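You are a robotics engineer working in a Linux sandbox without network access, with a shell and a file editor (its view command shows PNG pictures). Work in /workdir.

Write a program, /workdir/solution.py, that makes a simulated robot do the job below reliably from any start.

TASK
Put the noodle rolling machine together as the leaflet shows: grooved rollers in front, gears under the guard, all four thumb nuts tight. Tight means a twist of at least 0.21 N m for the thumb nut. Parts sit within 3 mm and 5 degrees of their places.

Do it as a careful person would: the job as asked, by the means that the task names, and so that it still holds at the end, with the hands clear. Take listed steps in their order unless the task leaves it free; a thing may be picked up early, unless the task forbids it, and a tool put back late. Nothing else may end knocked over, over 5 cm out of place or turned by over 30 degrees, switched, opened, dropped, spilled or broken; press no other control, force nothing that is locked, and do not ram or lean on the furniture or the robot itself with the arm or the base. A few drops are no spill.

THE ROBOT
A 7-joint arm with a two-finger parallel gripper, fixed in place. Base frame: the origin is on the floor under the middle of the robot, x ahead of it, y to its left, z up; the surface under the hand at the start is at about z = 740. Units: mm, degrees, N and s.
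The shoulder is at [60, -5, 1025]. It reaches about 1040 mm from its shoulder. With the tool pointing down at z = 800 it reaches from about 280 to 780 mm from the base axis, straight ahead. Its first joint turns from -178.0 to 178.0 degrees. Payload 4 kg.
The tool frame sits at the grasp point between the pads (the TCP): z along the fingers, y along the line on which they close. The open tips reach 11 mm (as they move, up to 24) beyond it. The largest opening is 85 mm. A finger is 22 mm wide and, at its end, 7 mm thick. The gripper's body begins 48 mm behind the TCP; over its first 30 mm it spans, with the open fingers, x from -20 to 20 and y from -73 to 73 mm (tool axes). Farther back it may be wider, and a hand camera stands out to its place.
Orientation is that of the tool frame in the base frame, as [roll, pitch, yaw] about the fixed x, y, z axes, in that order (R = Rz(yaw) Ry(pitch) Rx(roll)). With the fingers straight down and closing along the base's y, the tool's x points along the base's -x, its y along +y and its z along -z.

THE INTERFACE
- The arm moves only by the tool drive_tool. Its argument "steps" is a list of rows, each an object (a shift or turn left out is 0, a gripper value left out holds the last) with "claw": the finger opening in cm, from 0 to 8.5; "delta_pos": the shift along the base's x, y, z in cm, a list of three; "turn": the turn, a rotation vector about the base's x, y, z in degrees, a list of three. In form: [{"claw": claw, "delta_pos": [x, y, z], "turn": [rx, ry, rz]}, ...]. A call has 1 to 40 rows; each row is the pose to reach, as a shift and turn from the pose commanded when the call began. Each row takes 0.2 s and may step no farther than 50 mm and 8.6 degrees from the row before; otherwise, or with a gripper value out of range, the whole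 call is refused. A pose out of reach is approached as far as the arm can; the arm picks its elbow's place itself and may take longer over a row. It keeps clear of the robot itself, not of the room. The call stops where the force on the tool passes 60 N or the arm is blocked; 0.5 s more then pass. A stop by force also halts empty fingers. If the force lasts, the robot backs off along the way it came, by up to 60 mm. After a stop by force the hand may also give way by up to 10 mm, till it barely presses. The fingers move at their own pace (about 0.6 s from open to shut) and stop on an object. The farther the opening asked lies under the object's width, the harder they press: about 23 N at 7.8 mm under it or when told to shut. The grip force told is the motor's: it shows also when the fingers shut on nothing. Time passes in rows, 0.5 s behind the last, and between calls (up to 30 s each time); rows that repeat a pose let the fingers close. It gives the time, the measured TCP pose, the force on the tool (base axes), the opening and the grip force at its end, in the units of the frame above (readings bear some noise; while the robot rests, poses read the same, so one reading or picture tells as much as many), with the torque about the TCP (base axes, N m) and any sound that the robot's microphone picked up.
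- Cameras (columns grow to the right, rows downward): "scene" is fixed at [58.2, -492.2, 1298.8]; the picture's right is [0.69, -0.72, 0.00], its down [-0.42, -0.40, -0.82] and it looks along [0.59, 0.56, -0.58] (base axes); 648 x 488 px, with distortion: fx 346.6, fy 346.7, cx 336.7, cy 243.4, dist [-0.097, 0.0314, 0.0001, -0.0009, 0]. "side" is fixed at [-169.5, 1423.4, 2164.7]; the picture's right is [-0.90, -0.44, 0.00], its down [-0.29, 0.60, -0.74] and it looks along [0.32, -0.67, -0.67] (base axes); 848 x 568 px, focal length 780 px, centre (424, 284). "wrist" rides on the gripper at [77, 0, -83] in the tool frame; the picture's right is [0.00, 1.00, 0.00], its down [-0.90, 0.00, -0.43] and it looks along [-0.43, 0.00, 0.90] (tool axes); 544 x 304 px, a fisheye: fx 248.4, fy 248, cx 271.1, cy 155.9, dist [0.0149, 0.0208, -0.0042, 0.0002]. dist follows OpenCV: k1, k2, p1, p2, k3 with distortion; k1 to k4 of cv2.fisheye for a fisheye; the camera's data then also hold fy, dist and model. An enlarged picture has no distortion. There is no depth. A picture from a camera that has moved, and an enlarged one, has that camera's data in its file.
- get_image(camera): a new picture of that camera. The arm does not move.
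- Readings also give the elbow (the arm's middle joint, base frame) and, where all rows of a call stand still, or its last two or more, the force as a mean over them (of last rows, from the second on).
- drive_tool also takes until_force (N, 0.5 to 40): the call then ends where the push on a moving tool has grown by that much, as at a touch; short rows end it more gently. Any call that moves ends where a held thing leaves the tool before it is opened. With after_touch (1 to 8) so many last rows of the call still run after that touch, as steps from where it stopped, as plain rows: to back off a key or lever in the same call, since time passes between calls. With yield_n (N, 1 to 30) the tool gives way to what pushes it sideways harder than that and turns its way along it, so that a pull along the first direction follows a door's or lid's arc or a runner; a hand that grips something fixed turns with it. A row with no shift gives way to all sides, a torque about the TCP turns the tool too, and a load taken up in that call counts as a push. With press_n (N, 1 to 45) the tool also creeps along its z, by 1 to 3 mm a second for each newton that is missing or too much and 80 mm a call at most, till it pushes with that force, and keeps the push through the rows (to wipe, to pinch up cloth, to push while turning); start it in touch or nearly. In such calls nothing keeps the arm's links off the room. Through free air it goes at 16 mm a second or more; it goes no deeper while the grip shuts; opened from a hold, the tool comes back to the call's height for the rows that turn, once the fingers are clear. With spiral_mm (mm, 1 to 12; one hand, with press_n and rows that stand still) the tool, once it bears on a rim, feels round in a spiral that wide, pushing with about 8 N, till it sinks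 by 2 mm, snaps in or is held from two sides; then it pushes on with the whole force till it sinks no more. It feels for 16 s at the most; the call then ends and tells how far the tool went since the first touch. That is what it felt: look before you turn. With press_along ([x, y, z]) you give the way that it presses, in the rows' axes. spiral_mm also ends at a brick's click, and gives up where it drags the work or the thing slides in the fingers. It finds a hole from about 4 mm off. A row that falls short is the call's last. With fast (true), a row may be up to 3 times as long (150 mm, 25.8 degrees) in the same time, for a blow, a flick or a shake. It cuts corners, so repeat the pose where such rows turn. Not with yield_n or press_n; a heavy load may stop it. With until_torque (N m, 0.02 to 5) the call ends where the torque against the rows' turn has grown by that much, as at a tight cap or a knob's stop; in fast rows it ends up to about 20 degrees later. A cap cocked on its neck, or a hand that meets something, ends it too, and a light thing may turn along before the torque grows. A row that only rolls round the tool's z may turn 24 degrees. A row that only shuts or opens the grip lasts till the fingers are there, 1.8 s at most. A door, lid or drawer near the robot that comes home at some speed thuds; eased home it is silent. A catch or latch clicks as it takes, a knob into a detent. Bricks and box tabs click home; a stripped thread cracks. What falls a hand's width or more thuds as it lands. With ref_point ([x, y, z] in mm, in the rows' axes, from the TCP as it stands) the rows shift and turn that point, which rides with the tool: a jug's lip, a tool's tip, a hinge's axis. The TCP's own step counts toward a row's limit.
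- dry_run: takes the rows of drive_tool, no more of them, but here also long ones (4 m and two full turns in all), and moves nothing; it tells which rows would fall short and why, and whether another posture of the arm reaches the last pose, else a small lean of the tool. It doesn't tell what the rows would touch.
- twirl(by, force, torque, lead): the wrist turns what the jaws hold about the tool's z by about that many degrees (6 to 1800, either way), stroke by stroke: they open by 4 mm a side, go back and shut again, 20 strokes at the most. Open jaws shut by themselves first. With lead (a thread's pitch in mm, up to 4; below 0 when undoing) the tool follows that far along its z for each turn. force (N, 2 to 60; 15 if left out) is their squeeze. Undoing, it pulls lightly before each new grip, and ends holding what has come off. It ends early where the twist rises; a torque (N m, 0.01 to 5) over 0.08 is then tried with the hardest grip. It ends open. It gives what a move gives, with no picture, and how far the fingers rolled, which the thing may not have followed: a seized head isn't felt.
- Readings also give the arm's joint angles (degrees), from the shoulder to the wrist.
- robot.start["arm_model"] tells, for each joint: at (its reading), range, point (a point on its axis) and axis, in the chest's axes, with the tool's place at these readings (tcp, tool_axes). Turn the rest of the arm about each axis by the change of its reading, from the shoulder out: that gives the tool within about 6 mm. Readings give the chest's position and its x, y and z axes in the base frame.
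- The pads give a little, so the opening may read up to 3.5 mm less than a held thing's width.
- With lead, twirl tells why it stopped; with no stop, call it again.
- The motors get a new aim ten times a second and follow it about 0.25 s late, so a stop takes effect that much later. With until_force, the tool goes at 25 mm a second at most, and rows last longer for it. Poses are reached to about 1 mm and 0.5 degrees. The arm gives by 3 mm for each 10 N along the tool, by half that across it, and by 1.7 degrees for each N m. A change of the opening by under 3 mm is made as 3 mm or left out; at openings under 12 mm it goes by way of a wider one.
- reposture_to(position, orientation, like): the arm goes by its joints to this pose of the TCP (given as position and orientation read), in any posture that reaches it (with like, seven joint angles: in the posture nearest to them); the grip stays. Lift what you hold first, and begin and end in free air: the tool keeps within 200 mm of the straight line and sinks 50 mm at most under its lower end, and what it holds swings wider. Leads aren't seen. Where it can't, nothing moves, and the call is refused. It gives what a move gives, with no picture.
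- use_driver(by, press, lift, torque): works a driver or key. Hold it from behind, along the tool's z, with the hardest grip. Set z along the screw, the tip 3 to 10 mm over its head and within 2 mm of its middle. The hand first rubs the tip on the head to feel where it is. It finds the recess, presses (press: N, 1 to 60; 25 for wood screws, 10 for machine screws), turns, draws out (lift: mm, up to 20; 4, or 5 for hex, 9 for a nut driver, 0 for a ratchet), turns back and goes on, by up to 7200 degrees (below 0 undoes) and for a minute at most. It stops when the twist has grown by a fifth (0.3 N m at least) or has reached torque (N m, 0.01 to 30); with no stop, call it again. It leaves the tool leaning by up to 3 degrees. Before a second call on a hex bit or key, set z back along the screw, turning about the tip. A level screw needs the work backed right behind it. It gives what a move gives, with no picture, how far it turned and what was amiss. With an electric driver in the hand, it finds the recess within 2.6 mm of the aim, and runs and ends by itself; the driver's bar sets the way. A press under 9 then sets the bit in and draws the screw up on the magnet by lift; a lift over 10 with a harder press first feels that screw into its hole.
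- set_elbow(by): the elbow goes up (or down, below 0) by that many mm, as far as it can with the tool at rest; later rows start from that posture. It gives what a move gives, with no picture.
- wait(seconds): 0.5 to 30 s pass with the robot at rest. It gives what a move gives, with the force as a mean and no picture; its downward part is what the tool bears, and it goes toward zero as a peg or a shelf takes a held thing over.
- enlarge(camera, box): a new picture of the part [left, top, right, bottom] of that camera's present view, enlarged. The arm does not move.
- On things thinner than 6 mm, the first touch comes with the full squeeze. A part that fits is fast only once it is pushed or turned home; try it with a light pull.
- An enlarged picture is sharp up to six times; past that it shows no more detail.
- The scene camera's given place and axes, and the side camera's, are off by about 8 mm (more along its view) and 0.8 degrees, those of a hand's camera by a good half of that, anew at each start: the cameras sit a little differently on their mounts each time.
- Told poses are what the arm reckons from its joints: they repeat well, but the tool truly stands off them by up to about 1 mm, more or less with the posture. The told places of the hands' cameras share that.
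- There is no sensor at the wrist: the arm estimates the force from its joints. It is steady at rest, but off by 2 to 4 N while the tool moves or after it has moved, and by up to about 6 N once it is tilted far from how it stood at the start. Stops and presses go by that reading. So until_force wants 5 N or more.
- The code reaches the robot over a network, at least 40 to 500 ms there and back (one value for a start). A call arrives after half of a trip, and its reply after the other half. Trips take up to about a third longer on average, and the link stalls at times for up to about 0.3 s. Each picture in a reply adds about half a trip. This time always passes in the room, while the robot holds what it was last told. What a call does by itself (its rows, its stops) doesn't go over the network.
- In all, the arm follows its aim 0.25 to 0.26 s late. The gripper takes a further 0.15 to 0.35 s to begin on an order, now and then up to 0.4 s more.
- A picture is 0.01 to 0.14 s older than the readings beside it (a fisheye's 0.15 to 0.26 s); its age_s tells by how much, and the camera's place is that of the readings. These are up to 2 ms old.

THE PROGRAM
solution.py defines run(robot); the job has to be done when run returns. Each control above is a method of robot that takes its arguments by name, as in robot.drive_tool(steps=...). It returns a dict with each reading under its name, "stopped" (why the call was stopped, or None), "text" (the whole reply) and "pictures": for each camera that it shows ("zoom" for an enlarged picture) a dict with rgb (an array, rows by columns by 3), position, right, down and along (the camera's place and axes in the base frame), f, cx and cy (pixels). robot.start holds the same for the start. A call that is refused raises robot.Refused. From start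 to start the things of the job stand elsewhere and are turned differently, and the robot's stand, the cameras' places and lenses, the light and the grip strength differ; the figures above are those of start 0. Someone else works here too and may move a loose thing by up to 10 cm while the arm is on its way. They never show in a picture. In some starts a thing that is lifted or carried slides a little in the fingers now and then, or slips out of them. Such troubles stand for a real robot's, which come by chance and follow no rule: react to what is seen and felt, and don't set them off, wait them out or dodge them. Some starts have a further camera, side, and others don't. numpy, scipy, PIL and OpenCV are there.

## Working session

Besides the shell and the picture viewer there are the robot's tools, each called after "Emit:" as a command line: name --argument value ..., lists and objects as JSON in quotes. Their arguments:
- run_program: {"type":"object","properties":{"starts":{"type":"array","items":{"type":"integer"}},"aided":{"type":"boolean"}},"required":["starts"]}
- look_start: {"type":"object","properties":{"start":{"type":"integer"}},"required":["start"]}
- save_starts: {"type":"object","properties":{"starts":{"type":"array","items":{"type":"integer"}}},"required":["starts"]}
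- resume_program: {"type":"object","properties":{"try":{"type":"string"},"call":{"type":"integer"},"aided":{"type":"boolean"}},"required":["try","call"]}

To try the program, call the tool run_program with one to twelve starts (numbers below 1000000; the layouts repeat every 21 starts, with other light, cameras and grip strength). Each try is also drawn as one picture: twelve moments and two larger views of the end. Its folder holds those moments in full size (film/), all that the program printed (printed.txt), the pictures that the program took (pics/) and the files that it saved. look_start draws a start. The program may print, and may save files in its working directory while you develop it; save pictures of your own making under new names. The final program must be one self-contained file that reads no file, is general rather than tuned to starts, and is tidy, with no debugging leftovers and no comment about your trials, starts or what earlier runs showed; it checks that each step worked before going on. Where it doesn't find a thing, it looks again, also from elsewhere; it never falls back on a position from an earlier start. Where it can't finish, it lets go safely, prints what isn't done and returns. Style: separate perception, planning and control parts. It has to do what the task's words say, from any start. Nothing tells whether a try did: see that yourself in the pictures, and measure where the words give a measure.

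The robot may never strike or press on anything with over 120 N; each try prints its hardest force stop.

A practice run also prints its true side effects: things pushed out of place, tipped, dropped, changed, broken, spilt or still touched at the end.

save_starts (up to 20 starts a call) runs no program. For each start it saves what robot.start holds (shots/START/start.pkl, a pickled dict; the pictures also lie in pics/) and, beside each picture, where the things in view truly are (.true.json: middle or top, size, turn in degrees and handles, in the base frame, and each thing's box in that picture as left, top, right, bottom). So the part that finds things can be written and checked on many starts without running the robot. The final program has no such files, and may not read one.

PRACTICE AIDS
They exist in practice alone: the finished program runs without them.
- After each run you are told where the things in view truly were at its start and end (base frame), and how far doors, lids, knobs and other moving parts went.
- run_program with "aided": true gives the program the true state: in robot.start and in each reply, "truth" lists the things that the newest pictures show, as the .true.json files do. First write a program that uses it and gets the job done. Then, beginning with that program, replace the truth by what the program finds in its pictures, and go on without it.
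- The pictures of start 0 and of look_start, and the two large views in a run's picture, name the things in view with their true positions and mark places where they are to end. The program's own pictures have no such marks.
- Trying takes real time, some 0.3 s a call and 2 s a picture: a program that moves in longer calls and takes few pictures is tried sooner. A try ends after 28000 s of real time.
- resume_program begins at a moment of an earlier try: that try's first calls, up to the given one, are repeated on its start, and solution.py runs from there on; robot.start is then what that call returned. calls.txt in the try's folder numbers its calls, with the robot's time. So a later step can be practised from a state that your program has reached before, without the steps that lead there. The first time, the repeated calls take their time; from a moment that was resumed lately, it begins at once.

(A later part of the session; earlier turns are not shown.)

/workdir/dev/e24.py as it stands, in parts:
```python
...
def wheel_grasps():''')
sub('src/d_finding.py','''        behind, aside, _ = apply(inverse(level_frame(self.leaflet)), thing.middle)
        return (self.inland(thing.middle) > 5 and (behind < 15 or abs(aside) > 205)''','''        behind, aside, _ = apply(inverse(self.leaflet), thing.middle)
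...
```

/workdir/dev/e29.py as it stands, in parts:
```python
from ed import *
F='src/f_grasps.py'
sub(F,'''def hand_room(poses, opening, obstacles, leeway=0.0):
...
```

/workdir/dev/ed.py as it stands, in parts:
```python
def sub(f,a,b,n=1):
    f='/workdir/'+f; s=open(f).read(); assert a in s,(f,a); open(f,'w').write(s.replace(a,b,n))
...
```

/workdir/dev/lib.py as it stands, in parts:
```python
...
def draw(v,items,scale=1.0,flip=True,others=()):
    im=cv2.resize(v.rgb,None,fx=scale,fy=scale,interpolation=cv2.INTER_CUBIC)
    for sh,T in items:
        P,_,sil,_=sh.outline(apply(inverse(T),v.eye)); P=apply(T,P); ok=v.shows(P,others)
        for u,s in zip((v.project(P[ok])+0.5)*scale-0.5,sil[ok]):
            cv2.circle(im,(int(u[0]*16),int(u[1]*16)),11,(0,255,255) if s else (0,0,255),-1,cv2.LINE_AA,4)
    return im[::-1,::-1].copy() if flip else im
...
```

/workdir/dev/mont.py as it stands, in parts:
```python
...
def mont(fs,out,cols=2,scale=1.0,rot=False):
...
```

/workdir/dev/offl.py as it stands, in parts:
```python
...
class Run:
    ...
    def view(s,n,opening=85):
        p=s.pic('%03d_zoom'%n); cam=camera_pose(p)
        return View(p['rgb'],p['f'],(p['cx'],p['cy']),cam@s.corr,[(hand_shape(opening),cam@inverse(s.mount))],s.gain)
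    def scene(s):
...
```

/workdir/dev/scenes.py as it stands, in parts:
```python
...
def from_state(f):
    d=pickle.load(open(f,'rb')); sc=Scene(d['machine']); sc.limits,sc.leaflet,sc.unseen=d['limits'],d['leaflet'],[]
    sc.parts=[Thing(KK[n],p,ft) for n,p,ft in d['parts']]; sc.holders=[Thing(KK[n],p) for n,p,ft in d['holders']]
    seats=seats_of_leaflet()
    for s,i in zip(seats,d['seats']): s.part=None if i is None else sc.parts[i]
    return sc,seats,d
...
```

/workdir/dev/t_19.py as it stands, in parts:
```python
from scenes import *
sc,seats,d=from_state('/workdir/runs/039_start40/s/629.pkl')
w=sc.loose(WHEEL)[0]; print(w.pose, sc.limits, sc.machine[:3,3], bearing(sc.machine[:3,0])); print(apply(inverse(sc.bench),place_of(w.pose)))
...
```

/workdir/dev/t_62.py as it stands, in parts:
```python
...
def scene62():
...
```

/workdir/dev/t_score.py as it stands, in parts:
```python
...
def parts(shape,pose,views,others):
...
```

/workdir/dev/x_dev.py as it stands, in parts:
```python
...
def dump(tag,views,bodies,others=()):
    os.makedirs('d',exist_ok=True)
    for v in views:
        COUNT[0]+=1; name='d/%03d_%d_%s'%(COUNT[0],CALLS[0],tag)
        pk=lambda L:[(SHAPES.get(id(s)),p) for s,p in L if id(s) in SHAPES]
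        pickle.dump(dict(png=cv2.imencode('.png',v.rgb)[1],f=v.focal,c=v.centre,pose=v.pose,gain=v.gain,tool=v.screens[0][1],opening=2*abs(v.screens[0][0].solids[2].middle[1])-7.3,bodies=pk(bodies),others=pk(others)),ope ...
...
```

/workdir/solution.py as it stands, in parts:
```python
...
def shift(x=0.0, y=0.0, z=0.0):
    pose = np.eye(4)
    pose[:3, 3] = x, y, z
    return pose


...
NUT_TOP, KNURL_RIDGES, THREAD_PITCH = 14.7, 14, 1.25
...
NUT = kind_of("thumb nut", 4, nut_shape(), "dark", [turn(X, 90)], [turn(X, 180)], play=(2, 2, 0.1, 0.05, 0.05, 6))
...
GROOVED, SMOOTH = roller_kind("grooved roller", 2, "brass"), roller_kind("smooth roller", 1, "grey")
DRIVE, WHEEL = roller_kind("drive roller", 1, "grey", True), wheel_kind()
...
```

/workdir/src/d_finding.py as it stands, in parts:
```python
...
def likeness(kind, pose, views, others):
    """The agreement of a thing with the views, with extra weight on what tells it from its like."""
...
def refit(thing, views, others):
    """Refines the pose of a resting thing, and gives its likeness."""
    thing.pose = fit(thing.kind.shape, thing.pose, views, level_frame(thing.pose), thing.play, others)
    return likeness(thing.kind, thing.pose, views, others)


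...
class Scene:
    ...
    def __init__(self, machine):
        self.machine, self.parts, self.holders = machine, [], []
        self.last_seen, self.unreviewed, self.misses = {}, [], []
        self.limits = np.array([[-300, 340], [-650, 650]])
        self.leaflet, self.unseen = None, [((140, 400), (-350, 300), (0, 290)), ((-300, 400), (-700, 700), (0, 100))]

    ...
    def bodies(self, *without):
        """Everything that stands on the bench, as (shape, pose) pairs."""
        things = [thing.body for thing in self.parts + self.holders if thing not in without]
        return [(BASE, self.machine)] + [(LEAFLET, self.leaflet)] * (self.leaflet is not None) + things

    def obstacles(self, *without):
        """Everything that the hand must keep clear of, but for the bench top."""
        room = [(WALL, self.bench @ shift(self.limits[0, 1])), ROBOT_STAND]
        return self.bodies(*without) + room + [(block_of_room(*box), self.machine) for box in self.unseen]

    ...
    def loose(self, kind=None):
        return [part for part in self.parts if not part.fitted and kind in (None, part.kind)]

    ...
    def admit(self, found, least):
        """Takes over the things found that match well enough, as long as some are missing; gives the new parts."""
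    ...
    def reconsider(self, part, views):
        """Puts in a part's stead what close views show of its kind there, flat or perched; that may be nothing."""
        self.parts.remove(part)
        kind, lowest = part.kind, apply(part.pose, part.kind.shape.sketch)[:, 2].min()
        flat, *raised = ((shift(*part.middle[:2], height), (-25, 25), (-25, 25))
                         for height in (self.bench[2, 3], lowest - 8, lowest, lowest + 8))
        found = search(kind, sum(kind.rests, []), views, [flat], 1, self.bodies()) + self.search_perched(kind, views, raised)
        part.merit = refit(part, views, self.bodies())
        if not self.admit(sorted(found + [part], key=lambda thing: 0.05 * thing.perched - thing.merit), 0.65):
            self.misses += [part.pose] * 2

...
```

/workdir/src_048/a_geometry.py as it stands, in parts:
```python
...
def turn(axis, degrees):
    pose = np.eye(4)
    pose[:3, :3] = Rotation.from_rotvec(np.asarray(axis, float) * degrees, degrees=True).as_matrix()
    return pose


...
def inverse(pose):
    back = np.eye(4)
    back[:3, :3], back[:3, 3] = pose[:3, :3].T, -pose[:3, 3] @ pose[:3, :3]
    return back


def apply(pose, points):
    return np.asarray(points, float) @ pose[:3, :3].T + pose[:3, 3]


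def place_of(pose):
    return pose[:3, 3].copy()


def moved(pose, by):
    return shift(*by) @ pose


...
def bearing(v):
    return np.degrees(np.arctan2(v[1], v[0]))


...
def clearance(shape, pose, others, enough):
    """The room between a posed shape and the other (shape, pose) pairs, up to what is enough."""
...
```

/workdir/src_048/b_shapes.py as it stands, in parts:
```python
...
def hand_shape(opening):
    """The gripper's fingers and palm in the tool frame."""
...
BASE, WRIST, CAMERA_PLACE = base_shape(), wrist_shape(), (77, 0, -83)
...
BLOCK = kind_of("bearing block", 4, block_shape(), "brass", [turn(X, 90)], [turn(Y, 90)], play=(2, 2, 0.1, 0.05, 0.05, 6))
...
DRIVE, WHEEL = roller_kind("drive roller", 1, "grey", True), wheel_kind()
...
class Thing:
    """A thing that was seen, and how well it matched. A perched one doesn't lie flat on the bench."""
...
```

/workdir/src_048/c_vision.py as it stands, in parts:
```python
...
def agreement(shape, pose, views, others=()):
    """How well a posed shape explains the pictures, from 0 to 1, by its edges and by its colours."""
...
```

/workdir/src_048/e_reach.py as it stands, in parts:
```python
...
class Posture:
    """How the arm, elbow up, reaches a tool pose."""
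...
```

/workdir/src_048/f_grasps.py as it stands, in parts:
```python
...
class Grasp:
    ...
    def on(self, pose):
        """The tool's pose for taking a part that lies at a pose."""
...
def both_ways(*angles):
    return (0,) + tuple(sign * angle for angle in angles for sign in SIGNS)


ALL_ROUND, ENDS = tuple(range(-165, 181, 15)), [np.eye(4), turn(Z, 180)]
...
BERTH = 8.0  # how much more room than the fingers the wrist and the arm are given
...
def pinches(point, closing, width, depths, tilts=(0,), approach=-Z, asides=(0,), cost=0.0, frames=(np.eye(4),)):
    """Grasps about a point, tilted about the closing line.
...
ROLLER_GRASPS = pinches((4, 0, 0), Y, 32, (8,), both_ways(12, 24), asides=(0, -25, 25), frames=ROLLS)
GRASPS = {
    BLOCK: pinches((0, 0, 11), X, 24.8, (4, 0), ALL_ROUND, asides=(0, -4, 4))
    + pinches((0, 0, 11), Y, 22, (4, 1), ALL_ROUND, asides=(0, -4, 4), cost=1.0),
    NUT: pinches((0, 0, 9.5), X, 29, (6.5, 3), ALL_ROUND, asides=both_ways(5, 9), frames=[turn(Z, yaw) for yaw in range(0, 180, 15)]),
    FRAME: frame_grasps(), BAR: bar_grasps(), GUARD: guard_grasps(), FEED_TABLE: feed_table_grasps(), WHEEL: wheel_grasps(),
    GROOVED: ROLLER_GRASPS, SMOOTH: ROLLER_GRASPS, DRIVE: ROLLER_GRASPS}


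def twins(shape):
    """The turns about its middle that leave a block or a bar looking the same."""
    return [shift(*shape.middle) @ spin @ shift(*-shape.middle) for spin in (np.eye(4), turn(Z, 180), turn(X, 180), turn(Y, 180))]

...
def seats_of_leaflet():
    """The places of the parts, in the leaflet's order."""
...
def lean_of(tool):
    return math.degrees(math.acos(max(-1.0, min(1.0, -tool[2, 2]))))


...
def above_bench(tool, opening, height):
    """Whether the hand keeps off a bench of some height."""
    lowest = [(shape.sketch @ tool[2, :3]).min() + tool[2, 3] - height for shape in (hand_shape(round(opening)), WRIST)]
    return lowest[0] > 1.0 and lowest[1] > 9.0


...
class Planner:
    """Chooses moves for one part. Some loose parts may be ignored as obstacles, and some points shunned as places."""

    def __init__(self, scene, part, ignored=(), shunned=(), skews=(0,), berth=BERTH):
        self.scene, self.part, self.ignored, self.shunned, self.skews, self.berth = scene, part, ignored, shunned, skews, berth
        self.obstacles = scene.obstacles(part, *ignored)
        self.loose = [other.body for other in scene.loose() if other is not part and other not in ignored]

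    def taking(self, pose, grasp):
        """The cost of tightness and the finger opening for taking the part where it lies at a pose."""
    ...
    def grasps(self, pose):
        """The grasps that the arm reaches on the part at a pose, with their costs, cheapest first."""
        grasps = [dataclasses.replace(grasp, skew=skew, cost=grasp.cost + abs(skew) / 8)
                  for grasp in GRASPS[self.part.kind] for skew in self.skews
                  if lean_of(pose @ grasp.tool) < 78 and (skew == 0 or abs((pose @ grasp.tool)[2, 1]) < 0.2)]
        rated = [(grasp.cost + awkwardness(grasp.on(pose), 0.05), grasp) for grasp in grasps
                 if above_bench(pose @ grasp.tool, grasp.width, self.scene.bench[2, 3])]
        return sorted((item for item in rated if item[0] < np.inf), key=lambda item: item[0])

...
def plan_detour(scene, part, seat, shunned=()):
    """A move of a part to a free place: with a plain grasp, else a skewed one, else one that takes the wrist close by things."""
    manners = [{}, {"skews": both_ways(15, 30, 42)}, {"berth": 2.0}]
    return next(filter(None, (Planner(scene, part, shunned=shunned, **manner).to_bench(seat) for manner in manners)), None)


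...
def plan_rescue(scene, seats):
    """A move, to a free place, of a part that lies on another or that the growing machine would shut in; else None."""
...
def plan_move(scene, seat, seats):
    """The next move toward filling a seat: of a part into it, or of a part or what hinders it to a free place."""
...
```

```bash
cd /workdir/dev; export OMP_NUM_THREADS=1; cat > t_62b.py <<'E'
from t_62 import *
r,sc,seats=scene62(); b=sc.loose(BLOCK)[0]
views=[r.view(n,0) for n in (263,266,269,272)]; others=sc.bodies(b)
print('found',likeness(BLOCK,b.pose,views,others),[agreement(BLOCK.shape,b.pose,[v],others) for v in views])
best=[]
for yaw in range(0,180,15):
    t=Thing(BLOCK,moved(turn(Z,yaw)@BLOCK.rests[2][0],(552,90,754)),perched=True); m=refit(t,views,others); best.append((m,yaw,t.pose)); print(yaw,'%.2f'%m,apply(inverse(sc.machine),t.middle),(inverse(sc.machine)@t.pose)[:3,1])
p=max(best,key=lambda x:x[0])[2]; pickle.dump(p,open('/tmp/b62_right.pkl','wb'))
mont([draw(v,[(BLOCK.shape,q)],0.6,False,others) for q in (b.pose,p) for v in views],'/workdir/pics/a.png',4)
print(len(BLOCK.leaning),[ (np.round(q[2,:3],2)) for q in BLOCK.leaning])
E
timeout 500 python t_62b.py
```

```text
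found 0.613518201233587 [0.7968412783194208, 0.6937246171680148, 0.7945414477341883, 0.25253995280074626]
0 0.64 [   2.72 -110.16   13.29] [-0.21  0.98  0.01]
15 0.64 [   2.69 -110.33   13.61] [-0.21  0.98  0.01]
30 0.62 [   2.67 -110.5    13.81] [-0.22  0.98  0.  ]
45 0.43 [   2.21 -111.66   13.49] [-0.43  0.9  -0.05]
60 0.35 [   2.76 -111.69   13.61] [-0.9   0.44 -0.02]
75 0.44 [   4.19 -112.03   12.48] [-0.99  0.1  -0.04]
90 0.61 [   2.75 -110.89   14.1 ] [-0.98 -0.2   0.  ]
105 0.68 [   2.76 -110.36   13.4 ] [-0.98 -0.21 -0.01]
120 0.68 [   2.73 -110.35   13.39] [-0.98 -0.21 -0.01]
135 0.40 [   3.86 -110.56   11.6 ] [-0.82 -0.57 -0.01]
150 0.35 [   2.79 -111.     12.4 ] [-0.41 -0.91 -0.02]
165 0.53 [   3.85 -111.91   13.61] [ 0.03 -0.99  0.1 ]
24 [array([0., 0., 1.]), array([0.  , 0.38, 0.92]), array([-0.27,  0.27,  0.92]), array([-0.38,  0.  ,  0.92]), array([-0.27, -0.27,  0.92]), array([0.  , 0.71, 0.71]), array([-0.35,  0.61,  0.71]), array([-0.61,  0.35,  0.71]), array([-0.71,  0.  ,  0.71]), array([-0.61, -0.35,  0.71]), array([-0.35, -0.61,  0.71]), array([0.  , 0.92, 0.38]), array([-0.35,  0.85,  0.38]), array([-0.65,  0.65,  0.38]), array([-0.85,  0.35,  0.38]), array([-0.92,  0.  ,  0.38]), array([-0.85, -0.35,  0.38]), array([-0.65, -0.65,  0.38]), array([-0.35, -0.85,  0.38]), array([0., 1., 0.]), array([-0.38,  0.92,  0.  ]), array([-0.71,  0.71,  0.  ]), array([-0.92,  0.38,  0.  ]), array([-1.,  0.,  0.])]
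```

View /workdir/pics/a.png

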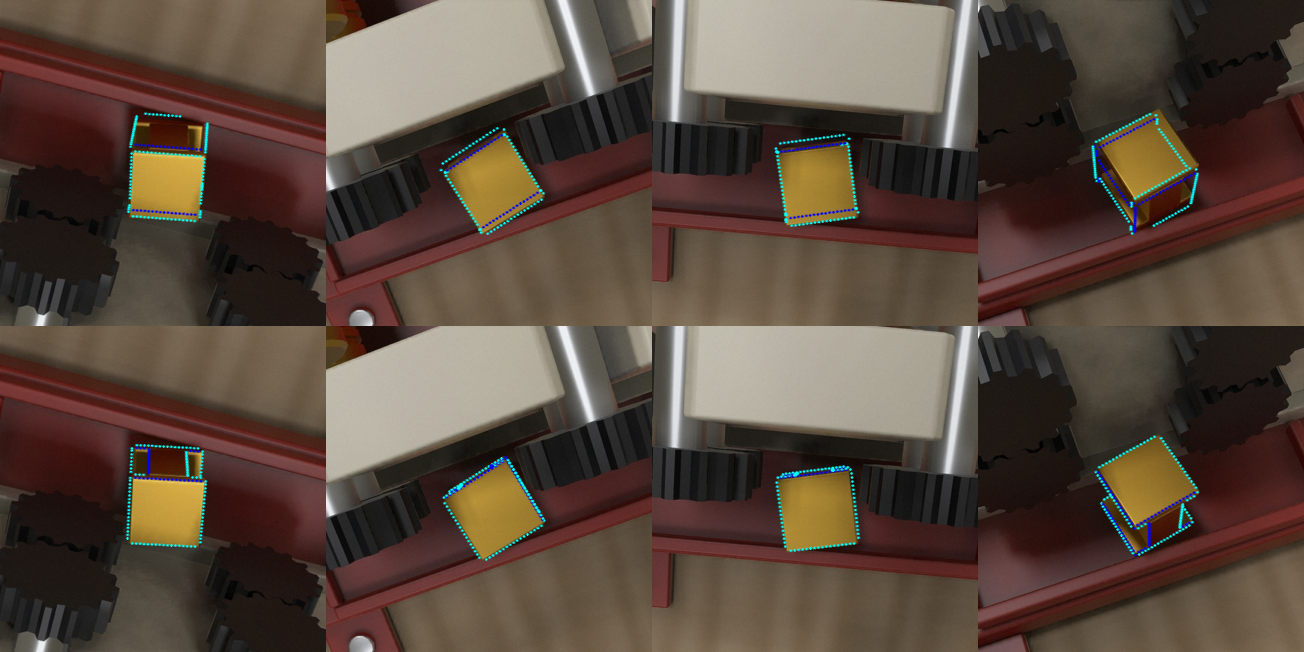

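```bash
cd /workdir; for s in 61 62 63 64 65 66 67 68; do stat -c '%y %n' runs/049_start$s/solution.py runs/049_start$s/film.png | cut -c12-19,36- | tr '\n' ' '; echo; done; for s in 52 54 60; do stat -c '%y %n' runs/048_start$s/solution.py runs/048_start$s/film.png | cut -c12-19,36- | tr '\n' ' '; echo; done; cat dev/x_dev.py; cat dev/scenes.py; cat dev/x_stress.py
```

```text
14:49:16 runs/049_start61/solution.py 00:00:00 runs/049_start61/film.png 
14:49:16 runs/049_start62/solution.py 00:00:00 runs/049_start62/film.png 
14:49:05 runs/049_start63/solution.py 00:00:00 runs/049_start63/film.png 
14:49:06 runs/049_start64/solution.py 00:00:00 runs/049_start64/film.png 
14:49:17 runs/049_start65/solution.py 00:00:00 runs/049_start65/film.png 
14:49:07 runs/049_start66/solution.py 00:00:00 runs/049_start66/film.png 
14:49:18 runs/049_start67/solution.py 00:00:00 runs/049_start67/film.png 
14:49:05 runs/049_start68/solution.py 00:00:00 runs/049_start68/film.png 
13:52:46 runs/048_start52/solution.py 00:00:00 runs/048_start52/film.png 
13:52:46 runs/048_start54/solution.py 00:00:00 runs/048_start54/film.png 
13:52:46 runs/048_start60/solution.py 00:00:00 runs/048_start60/film.png 
import pickle, os, traceback
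np.set_printoptions(precision=2, suppress=True, linewidth=250)
COUNT=[0]; CALLS=[0]; LOG=[]
def note(*a):
    LOG.append(' '.join(str(x) for x in a)); open('log.txt','a').write('[%d] %s\n'%(CALLS[0],LOG[-1].replace('stopped in row','row').replace('the force on the tool changed by as much as was asked; the commanded pose now lies on the row\'s line, as far along as the tool got','force')))
KINDS={k.name:k for k in PARTS+[RACK,STAND]}
SHAPES={id(k.shape):k.name for k in KINDS.values()}; SHAPES[id(BASE)]='base'; SHAPES[id(LEAFLET)]='leaflet'
def dump(tag,views,bodies,others=()):
    os.makedirs('d',exist_ok=True)
    for v in views:
        COUNT[0]+=1; name='d/%03d_%d_%s'%(COUNT[0],CALLS[0],tag)
        pk=lambda L:[(SHAPES.get(id(s)),p) for s,p in L if id(s) in SHAPES]
        pickle.dump(dict(png=cv2.imencode('.png',v.rgb)[1],f=v.focal,c=v.centre,pose=v.pose,gain=v.gain,tool=v.screens[0][1],opening=2*abs(v.screens[0][0].solids[2].middle[1])-7.3,bodies=pk(bodies),others=pk(others)),open(name+'.pkl','wb'))
JOB=[]; TR={}
def track(t):
    job=JOB[0]; M=job.scene.machine
    for k in (t['things'] if isinstance(t,dict) else t):
        if k['name'] not in KINDS: continue
        if job.scene.missing(KINDS[k['name']]) and not any(np.linalg.norm(p.middle-k['centre'])<8 for p in job.scene.parts) and (k['name'],tuple(k['centre'])) not in TR:
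            TR[k['name'],tuple(k['centre'])]=1; note('  TRUE',k['name'],k['centre'],k.get('yaw'),'m',apply(inverse(M),k['centre']).round())
        c=apply(inverse(M),k['centre']); d,s=min(((c-apply(s.pose,s.kind.shape.middle),s) for s in job.seats if s.kind.name==k['name']),key=lambda x:np.linalg.norm(x[0]))
        if np.linalg.norm(d)<9 and ('roller' in s.name or s.kind in (GUARD,WHEEL,FEED_TABLE)) and TR.get(s.name)!=k['centre']:
            TR[s.name]=k['centre']; open('track.txt','a').write('%d %s %s %s\n'%(CALLS[0],s.name,d.round(1),k.get('yaw')))
class Counted:
    def __init__(s,r): s.r=r; s.start=r.start; s.Refused=r.Refused
    def __getattr__(s,n):
        f=getattr(s.r,n)
        def g(**k):
            CALLS[0]+=1; out=f(**k)
            snd=[l for l in out.get('text','').splitlines() if 'sound' in l.lower() or 'heard' in l.lower()]
            if snd: note('   SOUND',snd)
            if 'joint angles' in out and n!='enlarge': open('q.txt','a').write('%d %s t=%.1f %s %s q=%s el=%s F=%s w=%s %s\n'%(CALLS[0],n,out['time_s'],out['position'],out['orientation'],out['joint angles'],out['elbow'],out['force'],out['gripper_width'],out['stopped'] or ''))
            if out.get('truth') and JOB and JOB[0].scene and JOB[0].scene.leaflet is not None: track(out['truth'])
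            return out
        return g
def save_state(job):
    sc=job.scene; idx={id(p):i for i,p in enumerate(sc.parts)}
    os.makedirs('s',exist_ok=True)
    pickle.dump(dict(machine=sc.machine,limits=sc.limits,leaflet=sc.leaflet,parts=[(p.kind.name,p.pose,p.fitted) for p in sc.parts],perched=[p.perched for p in sc.parts],holders=[(p.kind.name,p.pose,False) for p in sc.holders],
        seats=[idx.get(id(s.part)) for s in job.seats],mount=job.camera.mount,gain=job.camera.gain,lens={**job.camera.lens,'rgb':np.zeros(job.camera.lens['rgb'].shape[:2]+(0,))},last_seen={k.name:v for k,v in sc.last_seen.items()},reply={k:v for k,v in job.arm.reply.items() if k!='pictures'},calls=CALLS[0]),open('s/%d.pkl'%CALLS[0],'wb'))
def load_state(robot,path):
    d=pickle.load(open(path,'rb')); job=Job.__new__(Job); job.arm=Arm(robot); job.arm.reply=robot.start if 'joint angles' in robot.start else d['reply']
    cam=job.camera=HandCamera.__new__(HandCamera); cam.arm,cam.lens,cam.mount,cam.gain=job.arm,d['lens'],d['mount'],d['gain']
    sc=job.scene=Scene(d['machine']); sc.limits,sc.leaflet,sc.unseen=d['limits'],d['leaflet'],[]
    sc.parts=[Thing(KINDS[n],p,f) for n,p,f in d['parts']]; sc.holders=[Thing(KINDS[n],p) for n,p,f in d['holders']]
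    for p,k in zip(sc.parts,d.get('perched',[])): p.perched=k
    sc.last_seen={KINDS[k]:v for k,v in d.get('last_seen',{}).items()}
    job.seats=seats_of_leaflet(); job.held=job.hold=None
    for s,i in zip(job.seats,d['seats']): s.part=None if i is None else sc.parts[i]
    CALLS[0]=d['calls']
    if os.path.exists(path[:-3]+'unrev'): sc.unreviewed=pickle.load(open(path[:-3]+'unrev','rb'))
    return job
def final_truth(robot,job):
    T={}
    for cam in ('scene','wrist','side'):
        try: r=robot.get_image(camera=cam)
        except Exception: continue
        t=r.get('truth') or []
        for k in (t['things'] if isinstance(t,dict) else t): T[(k['name'],tuple(k['centre']))]=k
    if not T or not job.scene: return
    M=job.scene.machine; rows=[]
    for k in T.values():
        if k['name'] not in KINDS: continue
        c=apply(inverse(M),k['centre']); d,s=min(((c-apply(s.pose,s.kind.shape.middle),s) for s in job.seats if s.kind.name==k['name']),key=lambda x:np.linalg.norm(x[0])); rows.append((s.name,d,k['centre']))
    m=np.median([d for _,d,_ in rows],axis=0)
    note('TRUTH n=%d bias'%len(rows),m.round(1),[(n,(d-m).round(1).tolist() if np.linalg.norm(d)<20 else c) for n,d,c in rows if np.linalg.norm(d-m)>1.7])
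from lib import *
KK={k.name:k for k in PARTS+[RACK,STAND]}
def from_state(f):
    d=pickle.load(open(f,'rb')); sc=Scene(d['machine']); sc.limits,sc.leaflet,sc.unseen=d['limits'],d['leaflet'],[]
    sc.parts=[Thing(KK[n],p,ft) for n,p,ft in d['parts']]; sc.holders=[Thing(KK[n],p) for n,p,ft in d['holders']]
    seats=seats_of_leaflet()
    for s,i in zip(seats,d['seats']): s.part=None if i is None else sc.parts[i]
    return sc,seats,d
def scene_of(i):
    fs=[f for f in glob.glob(f'/workdir/runs/*_start*/s/*.pkl') if int(f.split('_start')[1].split('/')[0])%21==i and 20<int(os.path.basename(f)[:-4])<48]
    if fs: return from_state(sorted(fs)[-1])[0]
    if os.path.exists(f'found{i}.pkl'):
        d=pickle.load(open(f'found{i}.pkl','rb')); sc=Scene(level_frame(d['M'])); sc.limits=np.array([d['xr'],d['yr']]); sc.leaflet=d['leaflet']; sc.unseen=[]
        for n,T in d['things']: (sc.holders if KK[n] in(RACK,STAND) else sc.parts).append(Thing(KK[n],T))
        return sc
def top(sc,extra=(),s=0.42):
    im=np.full((int(900*s),int(1400*s),3),255,np.uint8); B=inverse(sc.bench)
    px=lambda P:(np.stack([700-apply(B,P)[:,1],500-apply(B,P)[:,0]],1)*s).astype(np.int32)
    for sh,T,c in [(a,b,(0,0,0)) for a,b in sc.bodies()]+[(a,b,(255,0,0)) for a,b in extra]:
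        for so in (sh.solids[:1] if sh is LEAFLET else sh.solids): cv2.polylines(im,[cv2.convexHull(px(apply(T,so.wire(10))))],True,c,1)
    (x0,x1),(y0,y1)=sc.limits; cv2.polylines(im,[px(apply(sc.bench,[(x0,y0,0),(x0,y1,0),(x1,y1,0),(x1,y0,0)]))],True,(0,150,0),1)
    c=px(SHOULDER[None])[0]
    for r in(720,900): cv2.circle(im,tuple(map(int,c)),int(r*s),(0,0,255),1)
    return im
if __name__=='__main__':
    ims=[]
    for i in range(21):
        sc=scene_of(i)
        if sc is None: print(i,'none'); continue
        w=sc.loose(WHEEL)[0]; print(i,len(sc.parts),'wheel bench xy',apply(inverse(sc.bench),place_of(w.pose)),'axis',w.pose[:3,0],'z',w.pose[:3,2],'rel az %.0f'%wrap(bearing(w.pose[:3,0])-bearing(w.middle-SHOULDER)),sc.limits.ravel())
        if i in (0,1,2,7,9,14,17,19,6):
            im=top(sc); cv2.putText(im,str(i),(5,20),0,0.7,(255,0,0),2); ims.append(im)
    mont(ims,'/workdir/pics/a.png',3)
class Stress(Job):
    """Dev only: lets go of parts on the way, to practise the recovery."""
    plan={}; rng=None; last=None
    def cross(self,goal):
        h=self.held
        if h and h is not self.last and h.seat and self.plan.get(h.seat.name,0)>0:
            self.last=h; self.plan[h.seat.name]-=1; arm=self.arm
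            path=plan_path(arm.tool,arm.roll,goal,self.cloud(),self.surroundings(),self.scene.drop_risk,0)
            if path:
                rows=paced(path,30.0); k=int(len(rows)*self.rng.uniform(0.3,1.05)); k=min(k,len(rows)); a=max(0,k-2)
                if a: self.must(arm.drive(rows[:a]),'stopped')
                arm.drive(rows[a:k]+[rows[k-1]],arm.opening+10); arm.set_opening(0)
                note('DROP',h.part.kind.name,'frac %.2f'%(k/len(rows)),'at',apply(inverse(self.scene.machine)@arm.tool@self.hold,h.part.kind.shape.middle))
                self.check_grip()
        return Job.cross(self,goal)
    def recover(self,seat):
        if self.scene.unreviewed: save_state(self); pickle.dump(self.scene.unreviewed,open('s/%d.unrev'%CALLS[0],'wb'))
        return Job.recover(self,seat)
GROUP={346:0,376:1,414:2,291:3,358:4,420:5,419:5,242:0,243:0,465:1}
def groups(seats):
    g=lambda kinds,n:{s.name:n for s in seats if s.kind in kinds}
    return [{**g([FRAME],3)}, {**g([FRAME],2)}, {**g(ROLLERS,1)},
            {**g([BLOCK],1),**g([BAR],1)}, {**g([NUT],1),**g([FEED_TABLE,GUARD,WHEEL],2)}, {**g([FEED_TABLE,GUARD,WHEEL],3)}]
def run(robot):
    robot=Counted(robot); job=None
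    try:
        job=Stress(robot); JOB.append(job)
        seed=int(abs(np.sum(robot.start['pictures']['scene']['rgb'].astype(np.int64))))%100000; job.rng=np.random.default_rng(seed)
        key=round(robot.start['position'][0]); job.plan=groups(job.seats)[GROUP.get(key,seed%2)]; note('PLAN',key,job.plan)
        job.measure_base(); job.survey()
        for seat in job.seats:
            if not any(job.plan.values()): break
            save_state(job); job.fill(seat)
        note('ALL DONE')
    except Exception as e:
        note(traceback.format_exc()[-600:]); print('END',seat.name if job and job.scene and job.scene.parts else '',repr(e)[:150])
    job.finish()
    final_truth(robot,job)
```

```bash
cd /workdir; cat src/g_arm.py; grep -n "def agreement" -A32 src/c_vision.py
```

```text
# ======================================================================================
# Control: the arm and its cameras
# ======================================================================================

class Setback(Exception):
    """A step didn't go as planned; the job looks again and tries anew."""


class NoPath(Setback):
    """No free way leads to a pose."""


class Impasse(Exception):
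    """The job can't go on."""


def straight(start, goal, step=10.0):
    """Poses on the straight way between two poses."""
    rotation = untwist(goal @ inverse(start))[3:]
    count = int(max(gap(start, goal)[0], 3 * np.linalg.norm(rotation)) / step) + 2
    return [between_poses(start, goal, part) for part in np.linspace(0, 1, count)]


def between_poses(a, b, part):
    pose = turn(untwist(b @ inverse(a))[3:], part) @ a
    pose[:3, 3] = a[:3, 3] + part * (b[:3, 3] - a[:3, 3])
    return pose


def paced(poses, speed):
    """One pose for each row along a path, starting and ending gently; the speed is in mm a row."""
    steps = [max(distance / speed, angle / min(8.0, speed / 2)) for distance, angle in map(gap, poses, poses[1:])]
    run = np.r_[0.0, np.cumsum(steps)]
    ramp = max(1.0, speed / 12)
    for count in itertools.count(1):
        shares = np.minimum(1.0, np.minimum(np.arange(1, count + 1), np.arange(count, 0, -1)) / ramp)
        if shares.sum() >= run[-1]:
            break
    places = np.interp(np.cumsum(shares) * run[-1] / shares.sum(), run + 1e-9 * np.arange(len(run)), np.arange(len(run)))
    legs = np.minimum(places.astype(int), len(poses) - 2)
    return [between_poses(poses[leg], poses[leg + 1], place - leg) for leg, place in zip(legs, places)]


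class Arm:
    """Moves the tool to poses in the base frame."""

    def __init__(self, robot):
        self.robot, self.reply = robot, robot.start

    @property
    def tool(self):
        pose = shift(*self.reply["position"])
        pose[:3, :3] = Rotation.from_euler("xyz", self.reply["orientation"], degrees=True).as_matrix()
        return pose

    @property
    def opening(self):
        return float(np.clip(self.reply["gripper_width"], 0, 85))

    @property
    def roll(self):
        return self.reply["joint angles"][6]

    @property
    def drift(self):
        """How far the joints are from the posture with the elbow up."""
        return np.abs(self.reply["joint angles"] - Posture(self.tool).joints).max()

    @property
    def force(self):
        return np.array(self.reply["force"])

    @property
    def lost_hold(self):
        return "left the tool" in (self.reply["stopped"] or "")

    def drive(self, poses, opening=None, **options):
        """Runs one row for each pose; tells whether all were run."""
        before = self.tool
        for first in range(0, len(poses), 40):
            rows = [{"delta_pos": list((place_of(pose) - place_of(before)) / 10),
                     "turn": list(np.round(untwist(pose @ inverse(before))[3:], 4))} for pose in poses[first:first + 40]]
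            if opening is not None:
                rows[0]["claw"] = float(np.clip(opening, 0, 85)) / 10
            self.reply = self.robot.drive_tool(steps=rows, **options)
            if self.reply["stopped"]:
                return False
            before = poses[first + len(rows) - 1]
        return True

    def follow(self, path, speed=44.0, **options):
        return self.drive(paced(path, speed) + [path[-1]] * 2, **options) and max(gap(self.tool, path[-1])) < 4

    def line(self, goal, speed=30.0, **options):
        return self.follow(straight(self.tool, goal), speed, **options)

    def slide(self, by, speed, **options):
        """Shifts the tool without turning it."""
        count, tool = int(np.ceil(np.linalg.norm(by) / speed)), self.tool
        return self.drive([moved(tool, by * min(1.0, row / max(count, 1))) for row in range(1, count + 2)], **options)

    def aim(self, goal, point):
        """Goes to a pose nearby, and corrects until a point that rides with the tool is where that pose puts it."""
        if not self.line(goal, 12.0, until_force=8):
            return
        for _ in range(2):
            if gap(self.tool, goal)[1] > 0.27:
                self.line(goal, 12.0)
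        for _ in range(4):
            error = apply(goal, point) - apply(self.tool, point)
            if np.linalg.norm(error) > 0.42:
                self.slide(error, 2.0)

    def feel_in(self, way):
        """Feels round for the hole while pressing lightly along a way."""
        self.drive([self.tool] * 3, press_n=8, spiral_mm=3, press_along=list(way))

    def spin(self, angle, opening, sink=0.0):
        """Sets the fingers, and then turns the upright tool clockwise as it sinks."""
        tool = self.tool
        shares = np.r_[0, spanning(0, 1, 23.5 / max(abs(angle), 1)), 1]
        return self.drive([moved(turn(-Z, share * angle) @ moved(tool, -place_of(tool)), place_of(tool) - share * sink * Z)
                           for share in shares], opening)

    def set_opening(self, opening):
        self.drive([self.tool] * 3, opening)

    def raise_elbow(self):
        self.reply = self.robot.set_elbow(by=150)

    def reposture(self):
        """Brings the joints into the posture with the elbow up; tells whether they can get there."""
        try:
            self.reply = self.robot.reposture_to(position=self.reply["position"], orientation=self.reply["orientation"],
                                                 like=Posture(self.tool).joints.tolist())
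        except self.robot.Refused:
            return False
        return True


class HandCamera:
    """Takes enlarged pictures with the camera on the wrist."""

    def __init__(self, arm):
        self.arm, self.lens = arm, arm.reply["pictures"]["wrist"]
        self.mount, self.gain = inverse(arm.tool) @ camera_pose(self.lens), 1.0

    def pixel(self, direction):
        matrix = np.array([[self.lens["f"], 0, self.lens["cx"]], [0, self.lens["fy"], self.lens["cy"]], [0, 0, 1]])
        flat = np.array([[direction[:2] / max(direction[2], 1e-3)]])
        return cv2.fisheye.distortPoints(flat, matrix, np.array(self.lens["dist"], float))[0, 0]

    def picture(self, point, radius):
        """A view of what lies within a radius of a point."""
        tool = self.arm.tool
        direction = apply(inverse(tool @ self.mount), point)
        half = max(self.lens["f"] * np.arctan2(radius, np.linalg.norm(direction)), 24)
        size = np.array(self.lens["rgb"].shape[1::-1])
        middle = np.clip(self.pixel(direction), 20, size - 20)
        box = np.r_[np.maximum(middle - half, 0), np.minimum(middle + half, size)]
        zoom = self.arm.robot.enlarge(camera="wrist", box=[int(edge) for edge in box])["pictures"]["zoom"]
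        return View(zoom["rgb"], zoom["f"], (zoom["cx"], zoom["cy"]), tool @ self.mount,
                    [(hand_shape(round(self.arm.opening)), tool)], self.gain)
225:def agreement(shape, pose, views, others=()):
226-    """How well a posed shape explains the pictures, from 0 to 1, by its edges and by its colours."""
227-    edges, colours = [], []
228-    for view in views:
229-        view = view.shrunk(int(np.clip(0.45 / view.grain(apply(pose, shape.middle)), 1, 4)))
230-        edges += list(edge_support(shape, pose, view, others))
231-        points, names = skin_in_sight(shape, pose, view.eye, 150)
232-        seen = view.shows(points, others)
233-        colours += [nearest_pixel(view.paint("polished" if name == "grey" else name), pixel)
234-                    for name, pixel in zip(names[seen], view.project(points[seen]))]
235-    if len(edges) < 15 or len(colours) < 5:
236-        return 0.0
237-    return float(np.mean(edges) * min(1.0, np.mean(colours) / 0.7))
238-
239-
240-def coarse(shape, view, point):
241-    """The view, made as coarse as a search for the shape allows."""
242-    return view.shrunk(int(np.clip(max(shape.radius / 45, 0.8) / view.grain(point) + 0.5, 1, 5)))
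243-
244-
245-@functools.lru_cache(maxsize=None)
246-def aspect(shape, colour, eye):
247-    """A few skin points of a colour, and a few silhouette points with their tangents, as an eye sees them."""
248-    skin, names = skin_in_sight(shape, np.eye(4), np.array(eye), 40)
249-    points, tangents, silhouette, _ = shape.outline(np.array(eye))
250-    rows = np.flatnonzero(silhouette)[::1 + silhouette.sum() // 80]
251-    return skin[names == colour], points[rows], tangents[rows]
252-
253-
254-def sweep(shape, colour, rests, view, spots, vacant, telling):
255-    """Tries each resting pose at each spot on the bench; gives (merit, pose) for the likeliest ones.
256-
257-    Edges count in the vacant pixels, and the colour counts in the telling ones.
```

```bash
cd /workdir/dev; export OMP_NUM_THREADS=1; cat > t_19b.py <<'E'
from scenes import *
sc,seats,d=from_state('/workdir/runs/039_start40/s/629.pkl')
w=sc.loose(WHEEL)[0]; L=inverse(sc.bench)@sc.leaflet; print('leaflet',L[:3,3],bearing(L[:3,1]))
obs=sc.obstacles(w); rolls=[turn(X,r) for r in range(0,360,10)]
G=pinches((0,0,36),X,16,(6,2),both_ways(20,40,60),frames=rolls)
res=[]
for g in G:
    t0=g.on(w.pose)
    if lean_of(t0)>88 or t0[0,2]<0.2: continue
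    for sk in (0,15,25,35,45,55,-15,-25,-35,-45,-55):
        t=dataclasses.replace(g,skew=sk).on(w.pose); p=Posture(t)
        if p.stretch<740 and above_bench(t,30,740):
            op=round(16+6+0.6*abs(sk))
            res.append((min(clearance(hand_shape(op),t,obs,10),clearance(WRIST,t,obs,10)),p.stretch,lean_of(t),sk,bearing(t[:3,2]),p.joints[4],p.joints[5],apply(inverse(sc.bench),place_of(t))))
print(len(res))
for r in sorted(res,key=lambda r:-r[0])[:14]: print(np.round(r[:7],1),r[7])
E
timeout 500 python t_19b.py
```

```text
leaflet [192.4  -10.35   2.06] 89.9255965003238
236
[ -1.8 738.8  59.1  25.   -1.3  51.2  42.7] [313.12 233.87  32.32]
[ -2.  737.1  59.1  25.   -1.3  51.2  42.9] [310.05 235.39  34.38]
[ -2.4 726.1  69.1  25.   -1.4  83.4  36.8] [309.44 235.1   35.19]
[ -3.7 732.5  59.1  25.   -1.3  54.7  40.9] [306.46 236.91  58.69]
[ -5.2 720.   69.1  25.   -1.4  84.7  36.9] [306.34 236.36  61.24]
[ -5.8 693.8  59.1  45.   18.7  71.5  10.1] [310.28 230.61  56.64]
[ -5.9 733.4  59.1  25.   -1.3  52.8  41.8] [310.41 234.81  70.37]
[ -5.9 733.4  59.1  25.   -1.3  52.8  41.8] [310.41 234.81  70.37]
[ -6.1 724.3  69.1  25.   -1.4  84.5  37. ] [306.09 236.76  36.62]
[ -6.3 702.5  59.1  45.   18.7  46.1  11.7] [328.18 221.34  85.89]
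[ -6.7 702.5  59.1  45.   18.7  46.1  11.7] [328.18 221.34  85.89]
[ -6.9 735.5  59.1  25.   -1.3  50.6  43.5] [309.42 235.6   44.14]
[ -6.9 718.4  59.1  35.    8.7  53.4  25. ] [330.68 222.19  83.84]
[ -6.9 718.4  59.1  35.    8.7  53.4  25. ] [330.68 222.19  83.84]
```

```bash
cd /workdir; rm -rf src_049; cp -r src src_049; cp solution.py dev/final_049.py; export OMP_NUM_THREADS=1; cd dev; cat > e31.py <<'E'
from ed import *
sub('src/f_grasps.py','''    GROOVED: ROLLER_GRASPS, SMOOTH: ROLLER_GRASPS, DRIVE: ROLLER_GRASPS}
''','''    GROOVED: ROLLER_GRASPS, SMOOTH: ROLLER_GRASPS, DRIVE: ROLLER_GRASPS}
NOOK_GRASPS = {  # by an edge or a corner, for a small part that lies where the fingers hardly reach
    BLOCK: [grasp for closing, width, approach in ((X, 24.8, -Z), (Y, 22, -Z), (Z, 22, X))
            for grasp in pinches((0, 0, 11), closing, width, (1, -3, -6), ALL_ROUND, approach, both_ways(6, 12))],
    NUT: pinches((0, 0, NUT_TOP / 2), Z, NUT_TOP, (0, -5), ALL_ROUND, X, both_ways(8))}
''')
sub('src/f_grasps.py','''    def __init__(self, scene, part, ignored=(), shunned=(), skews=(0,), berth=BERTH):
        self.scene, self.part, self.ignored, self.shunned, self.skews, self.berth = scene, part, ignored, shunned, skews, berth
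''','''    def __init__(self, scene, part, ignored=(), shunned=(), skews=(0,), berth=BERTH, repertoire=GRASPS):
        self.scene, self.part, self.ignored, self.shunned, self.skews, self.berth = scene, part, ignored, shunned, skews, berth
        self.repertoire = repertoire.get(part.kind, [])
''')
sub('src/f_grasps.py','''for grasp in GRASPS[self.part.kind] for skew in self.skews''','''for grasp in self.repertoire for skew in self.skews''')
sub('src/f_grasps.py','''    """A move of a part to a free place: with a plain grasp, else a skewed one, else one that takes the wrist close by things."""
    manners = [{}, {"skews": both_ways(15, 30, 42)}, {"berth": 2.0}]
''','''    """A move of a part to a free place: with a plain grasp, a skewed one, the wrist close by things, or else by a corner."""
    manners = [{}, {"skews": both_ways(15, 30, 42)}, {"berth": 2.0}, {"berth": 2.0, "repertoire": NOOK_GRASPS}]
''')
sub('src/d_finding.py','''        if not self.admit(sorted(found + [part], key=lambda thing: 0.05 * thing.perched - thing.merit), 0.65):
''','''        found = sorted((thing for thing in found + [part] if thing.merit > 0.65),
                       key=lambda thing: 0.05 * thing.perched - likeness(kind, thing.pose, views, self.bodies()))
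        if not self.admit(found, 0.65):
''')
E
python e31.py; rm /tmp/b62.pkl; cat > t_62c.py <<'E'
from t_62 import *
r,sc,seats=scene62(); b=sc.loose(BLOCK)[0]
print(inverse(sc.machine)@b.pose, apply(inverse(sc.machine),b.middle))
t0=time.time(); m=plan_rescue(sc,seats) or plan_move(sc,seats[9],seats); print(m is not None, time.time()-t0)
if m: print(inverse(sc.machine)@m.grasp.on(b.pose), m.grasp.width,m.opening,m.grasp.cost,m.grasp.skew,'lean',lean_of(m.grasp.on(b.pose)),lean_of(m.goal@m.grasp.tool),BLOCK.rank(m.goal), m.goal)
E
(timeout 500 python t_62c.py > o1.txt 2>&1 &) ; cat > t_nook.py <<'E'
from t_62 import *
import sys
r=Run('049_start62'); sc=r.scene(); seats=seats_of_leaflet(); rng=np.random.default_rng(1)
for kind,n in ((BLOCK,6),(NUT,12)):
    sc.parts=[Thing(s.kind,sc.machine@s.pose,True) for s in seats[:n]]; obs=sc.bodies(); res=[]
    while len(res)<24:
        rank=rng.integers(3); xy=rng.uniform((-85,-125),(95,105))
        pose=sc.machine@shift(*xy,0)@turn(Z,rng.uniform(0,360))@kind.rests[rank][0]
        if clearance(kind.shape,moved(pose,1.0*Z),obs,1)<0 or (abs(xy[0])<35 and abs(xy[1])<70): continue
        p=Thing(kind,pose,perched=True); sc.parts.append(p); ok=[]
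        for rep in (GRASPS,NOOK_GRASPS):
            P=Planner(sc,p,berth=2.0,repertoire=rep); gs=P.grasps(pose); gs=gs if len(gs)<500 else gs[::len(gs)//400]
            ok.append(any(P.taking(pose,g)[1] for _,g in gs))
            if ok[0]: break
        sc.parts.remove(p); res.append(ok); print(kind.name,rank,xy.round(),ok,flush=True)
E
timeout 420 python t_nook.py; cat o1.txt
```

```text
bearing block 2 [-78.  -3.] [True]
bearing block 2 [-74.  23.] [False, False]
bearing block 1 [71. 20.] [False, False]
bearing block 2 [80. 34.] [False, False]
bearing block 2 [93. 49.] [True]
bearing block 2 [-82. -11.] [True]
bearing block 2 [  78. -121.] [True]
bearing block 0 [ 95. -65.] [True]
bearing block 0 [60. 20.] [False, False]
bearing block 1 [70. 43.] [False, False]
bearing block 1 [58. 29.] [False, False]
bearing block 2 [-68.  13.] [False, True]
bearing block 1 [ -81. -106.] [False, True]
bearing block 0 [88. 48.] [True]
bearing block 0 [-61. -36.] [False, False]
bearing block 2 [-68.  20.] [False, False]
bearing block 2 [ -81. -110.] [False, True]
bearing block 1 [ 85. -45.] [True]
bearing block 2 [-75. -36.] [False, False]
bearing block 2 [-85. -41.] [False, True]
bearing block 0 [ 65. -43.] [False, False]
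bearing block 1 [-67. -15.] [False, False]
bearing block 1 [ 93. -32.] [False, True]
bearing block 1 [ 62. -18.] [False, False]
thumb nut 1 [-66. -34.] [True]
thumb nut 2 [-57.  49.] [False, False]
thumb nut 0 [89. 50.] [True]
thumb nut 1 [-67. -38.] [False, True]
thumb nut 2 [ 76. -29.] [False, False]
thumb nut 2 [58. 30.] [False, False]
thumb nut 1 [-60. -27.] [False, False]
thumb nut 2 [37. 41.] [False, False]
thumb nut 2 [78. 49.] [False, False]
thumb nut 1 [ 72. -37.] [False, False]
thumb nut 2 [ 57. -42.] [False, False]
thumb nut 1 [92. 43.] [True]
thumb nut 1 [ 69. -25.] [False, False]
thumb nut 1 [-67.  -7.] [True]
thumb nut 1 [ 95. -16.] [True]
thumb nut 2 [-49.  20.] [False, False]
thumb nut 2 [ 46. -26.] [False, False]
thumb nut 2 [-36. -46.] [False, False]
thumb nut 2 [ -79. -117.] [False, False]
thumb nut 2 [ 70. -35.] [False, False]
thumb nut 2 [ 59. -48.] [False, False]
thumb nut 2 [ 59. -33.] [False, False]
thumb nut 0 [-83. -50.] [True]
thumb nut 2 [  36. -111.] [False, False]
0.666290569714722
[[   0.01   -0.98   -0.2     4.89]
 [  -0.     -0.2     0.98 -121.1 ]
 [  -1.     -0.01   -0.01   13.35]
 [   0.      0.      0.      1.  ]] [   2.68 -110.33   13.28]
True 35.12066054344177
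[[   0.2    -0.98   -0.04    6.25]
 [  -0.95   -0.2     0.25 -129.2 ]
 [  -0.25   -0.01   -0.97   39.32]
 [   0.      0.      0.      1.  ]] 22 36.0 0.9 0 lean 14.719516722341329 55.00000000000001 2 [[  0.47   0.87  -0.17 580.94]
 [  0.81  -0.5   -0.3  -23.19]
 [ -0.34   0.    -0.94 763.88]
 [  0.     0.     0.     1.  ]]
```

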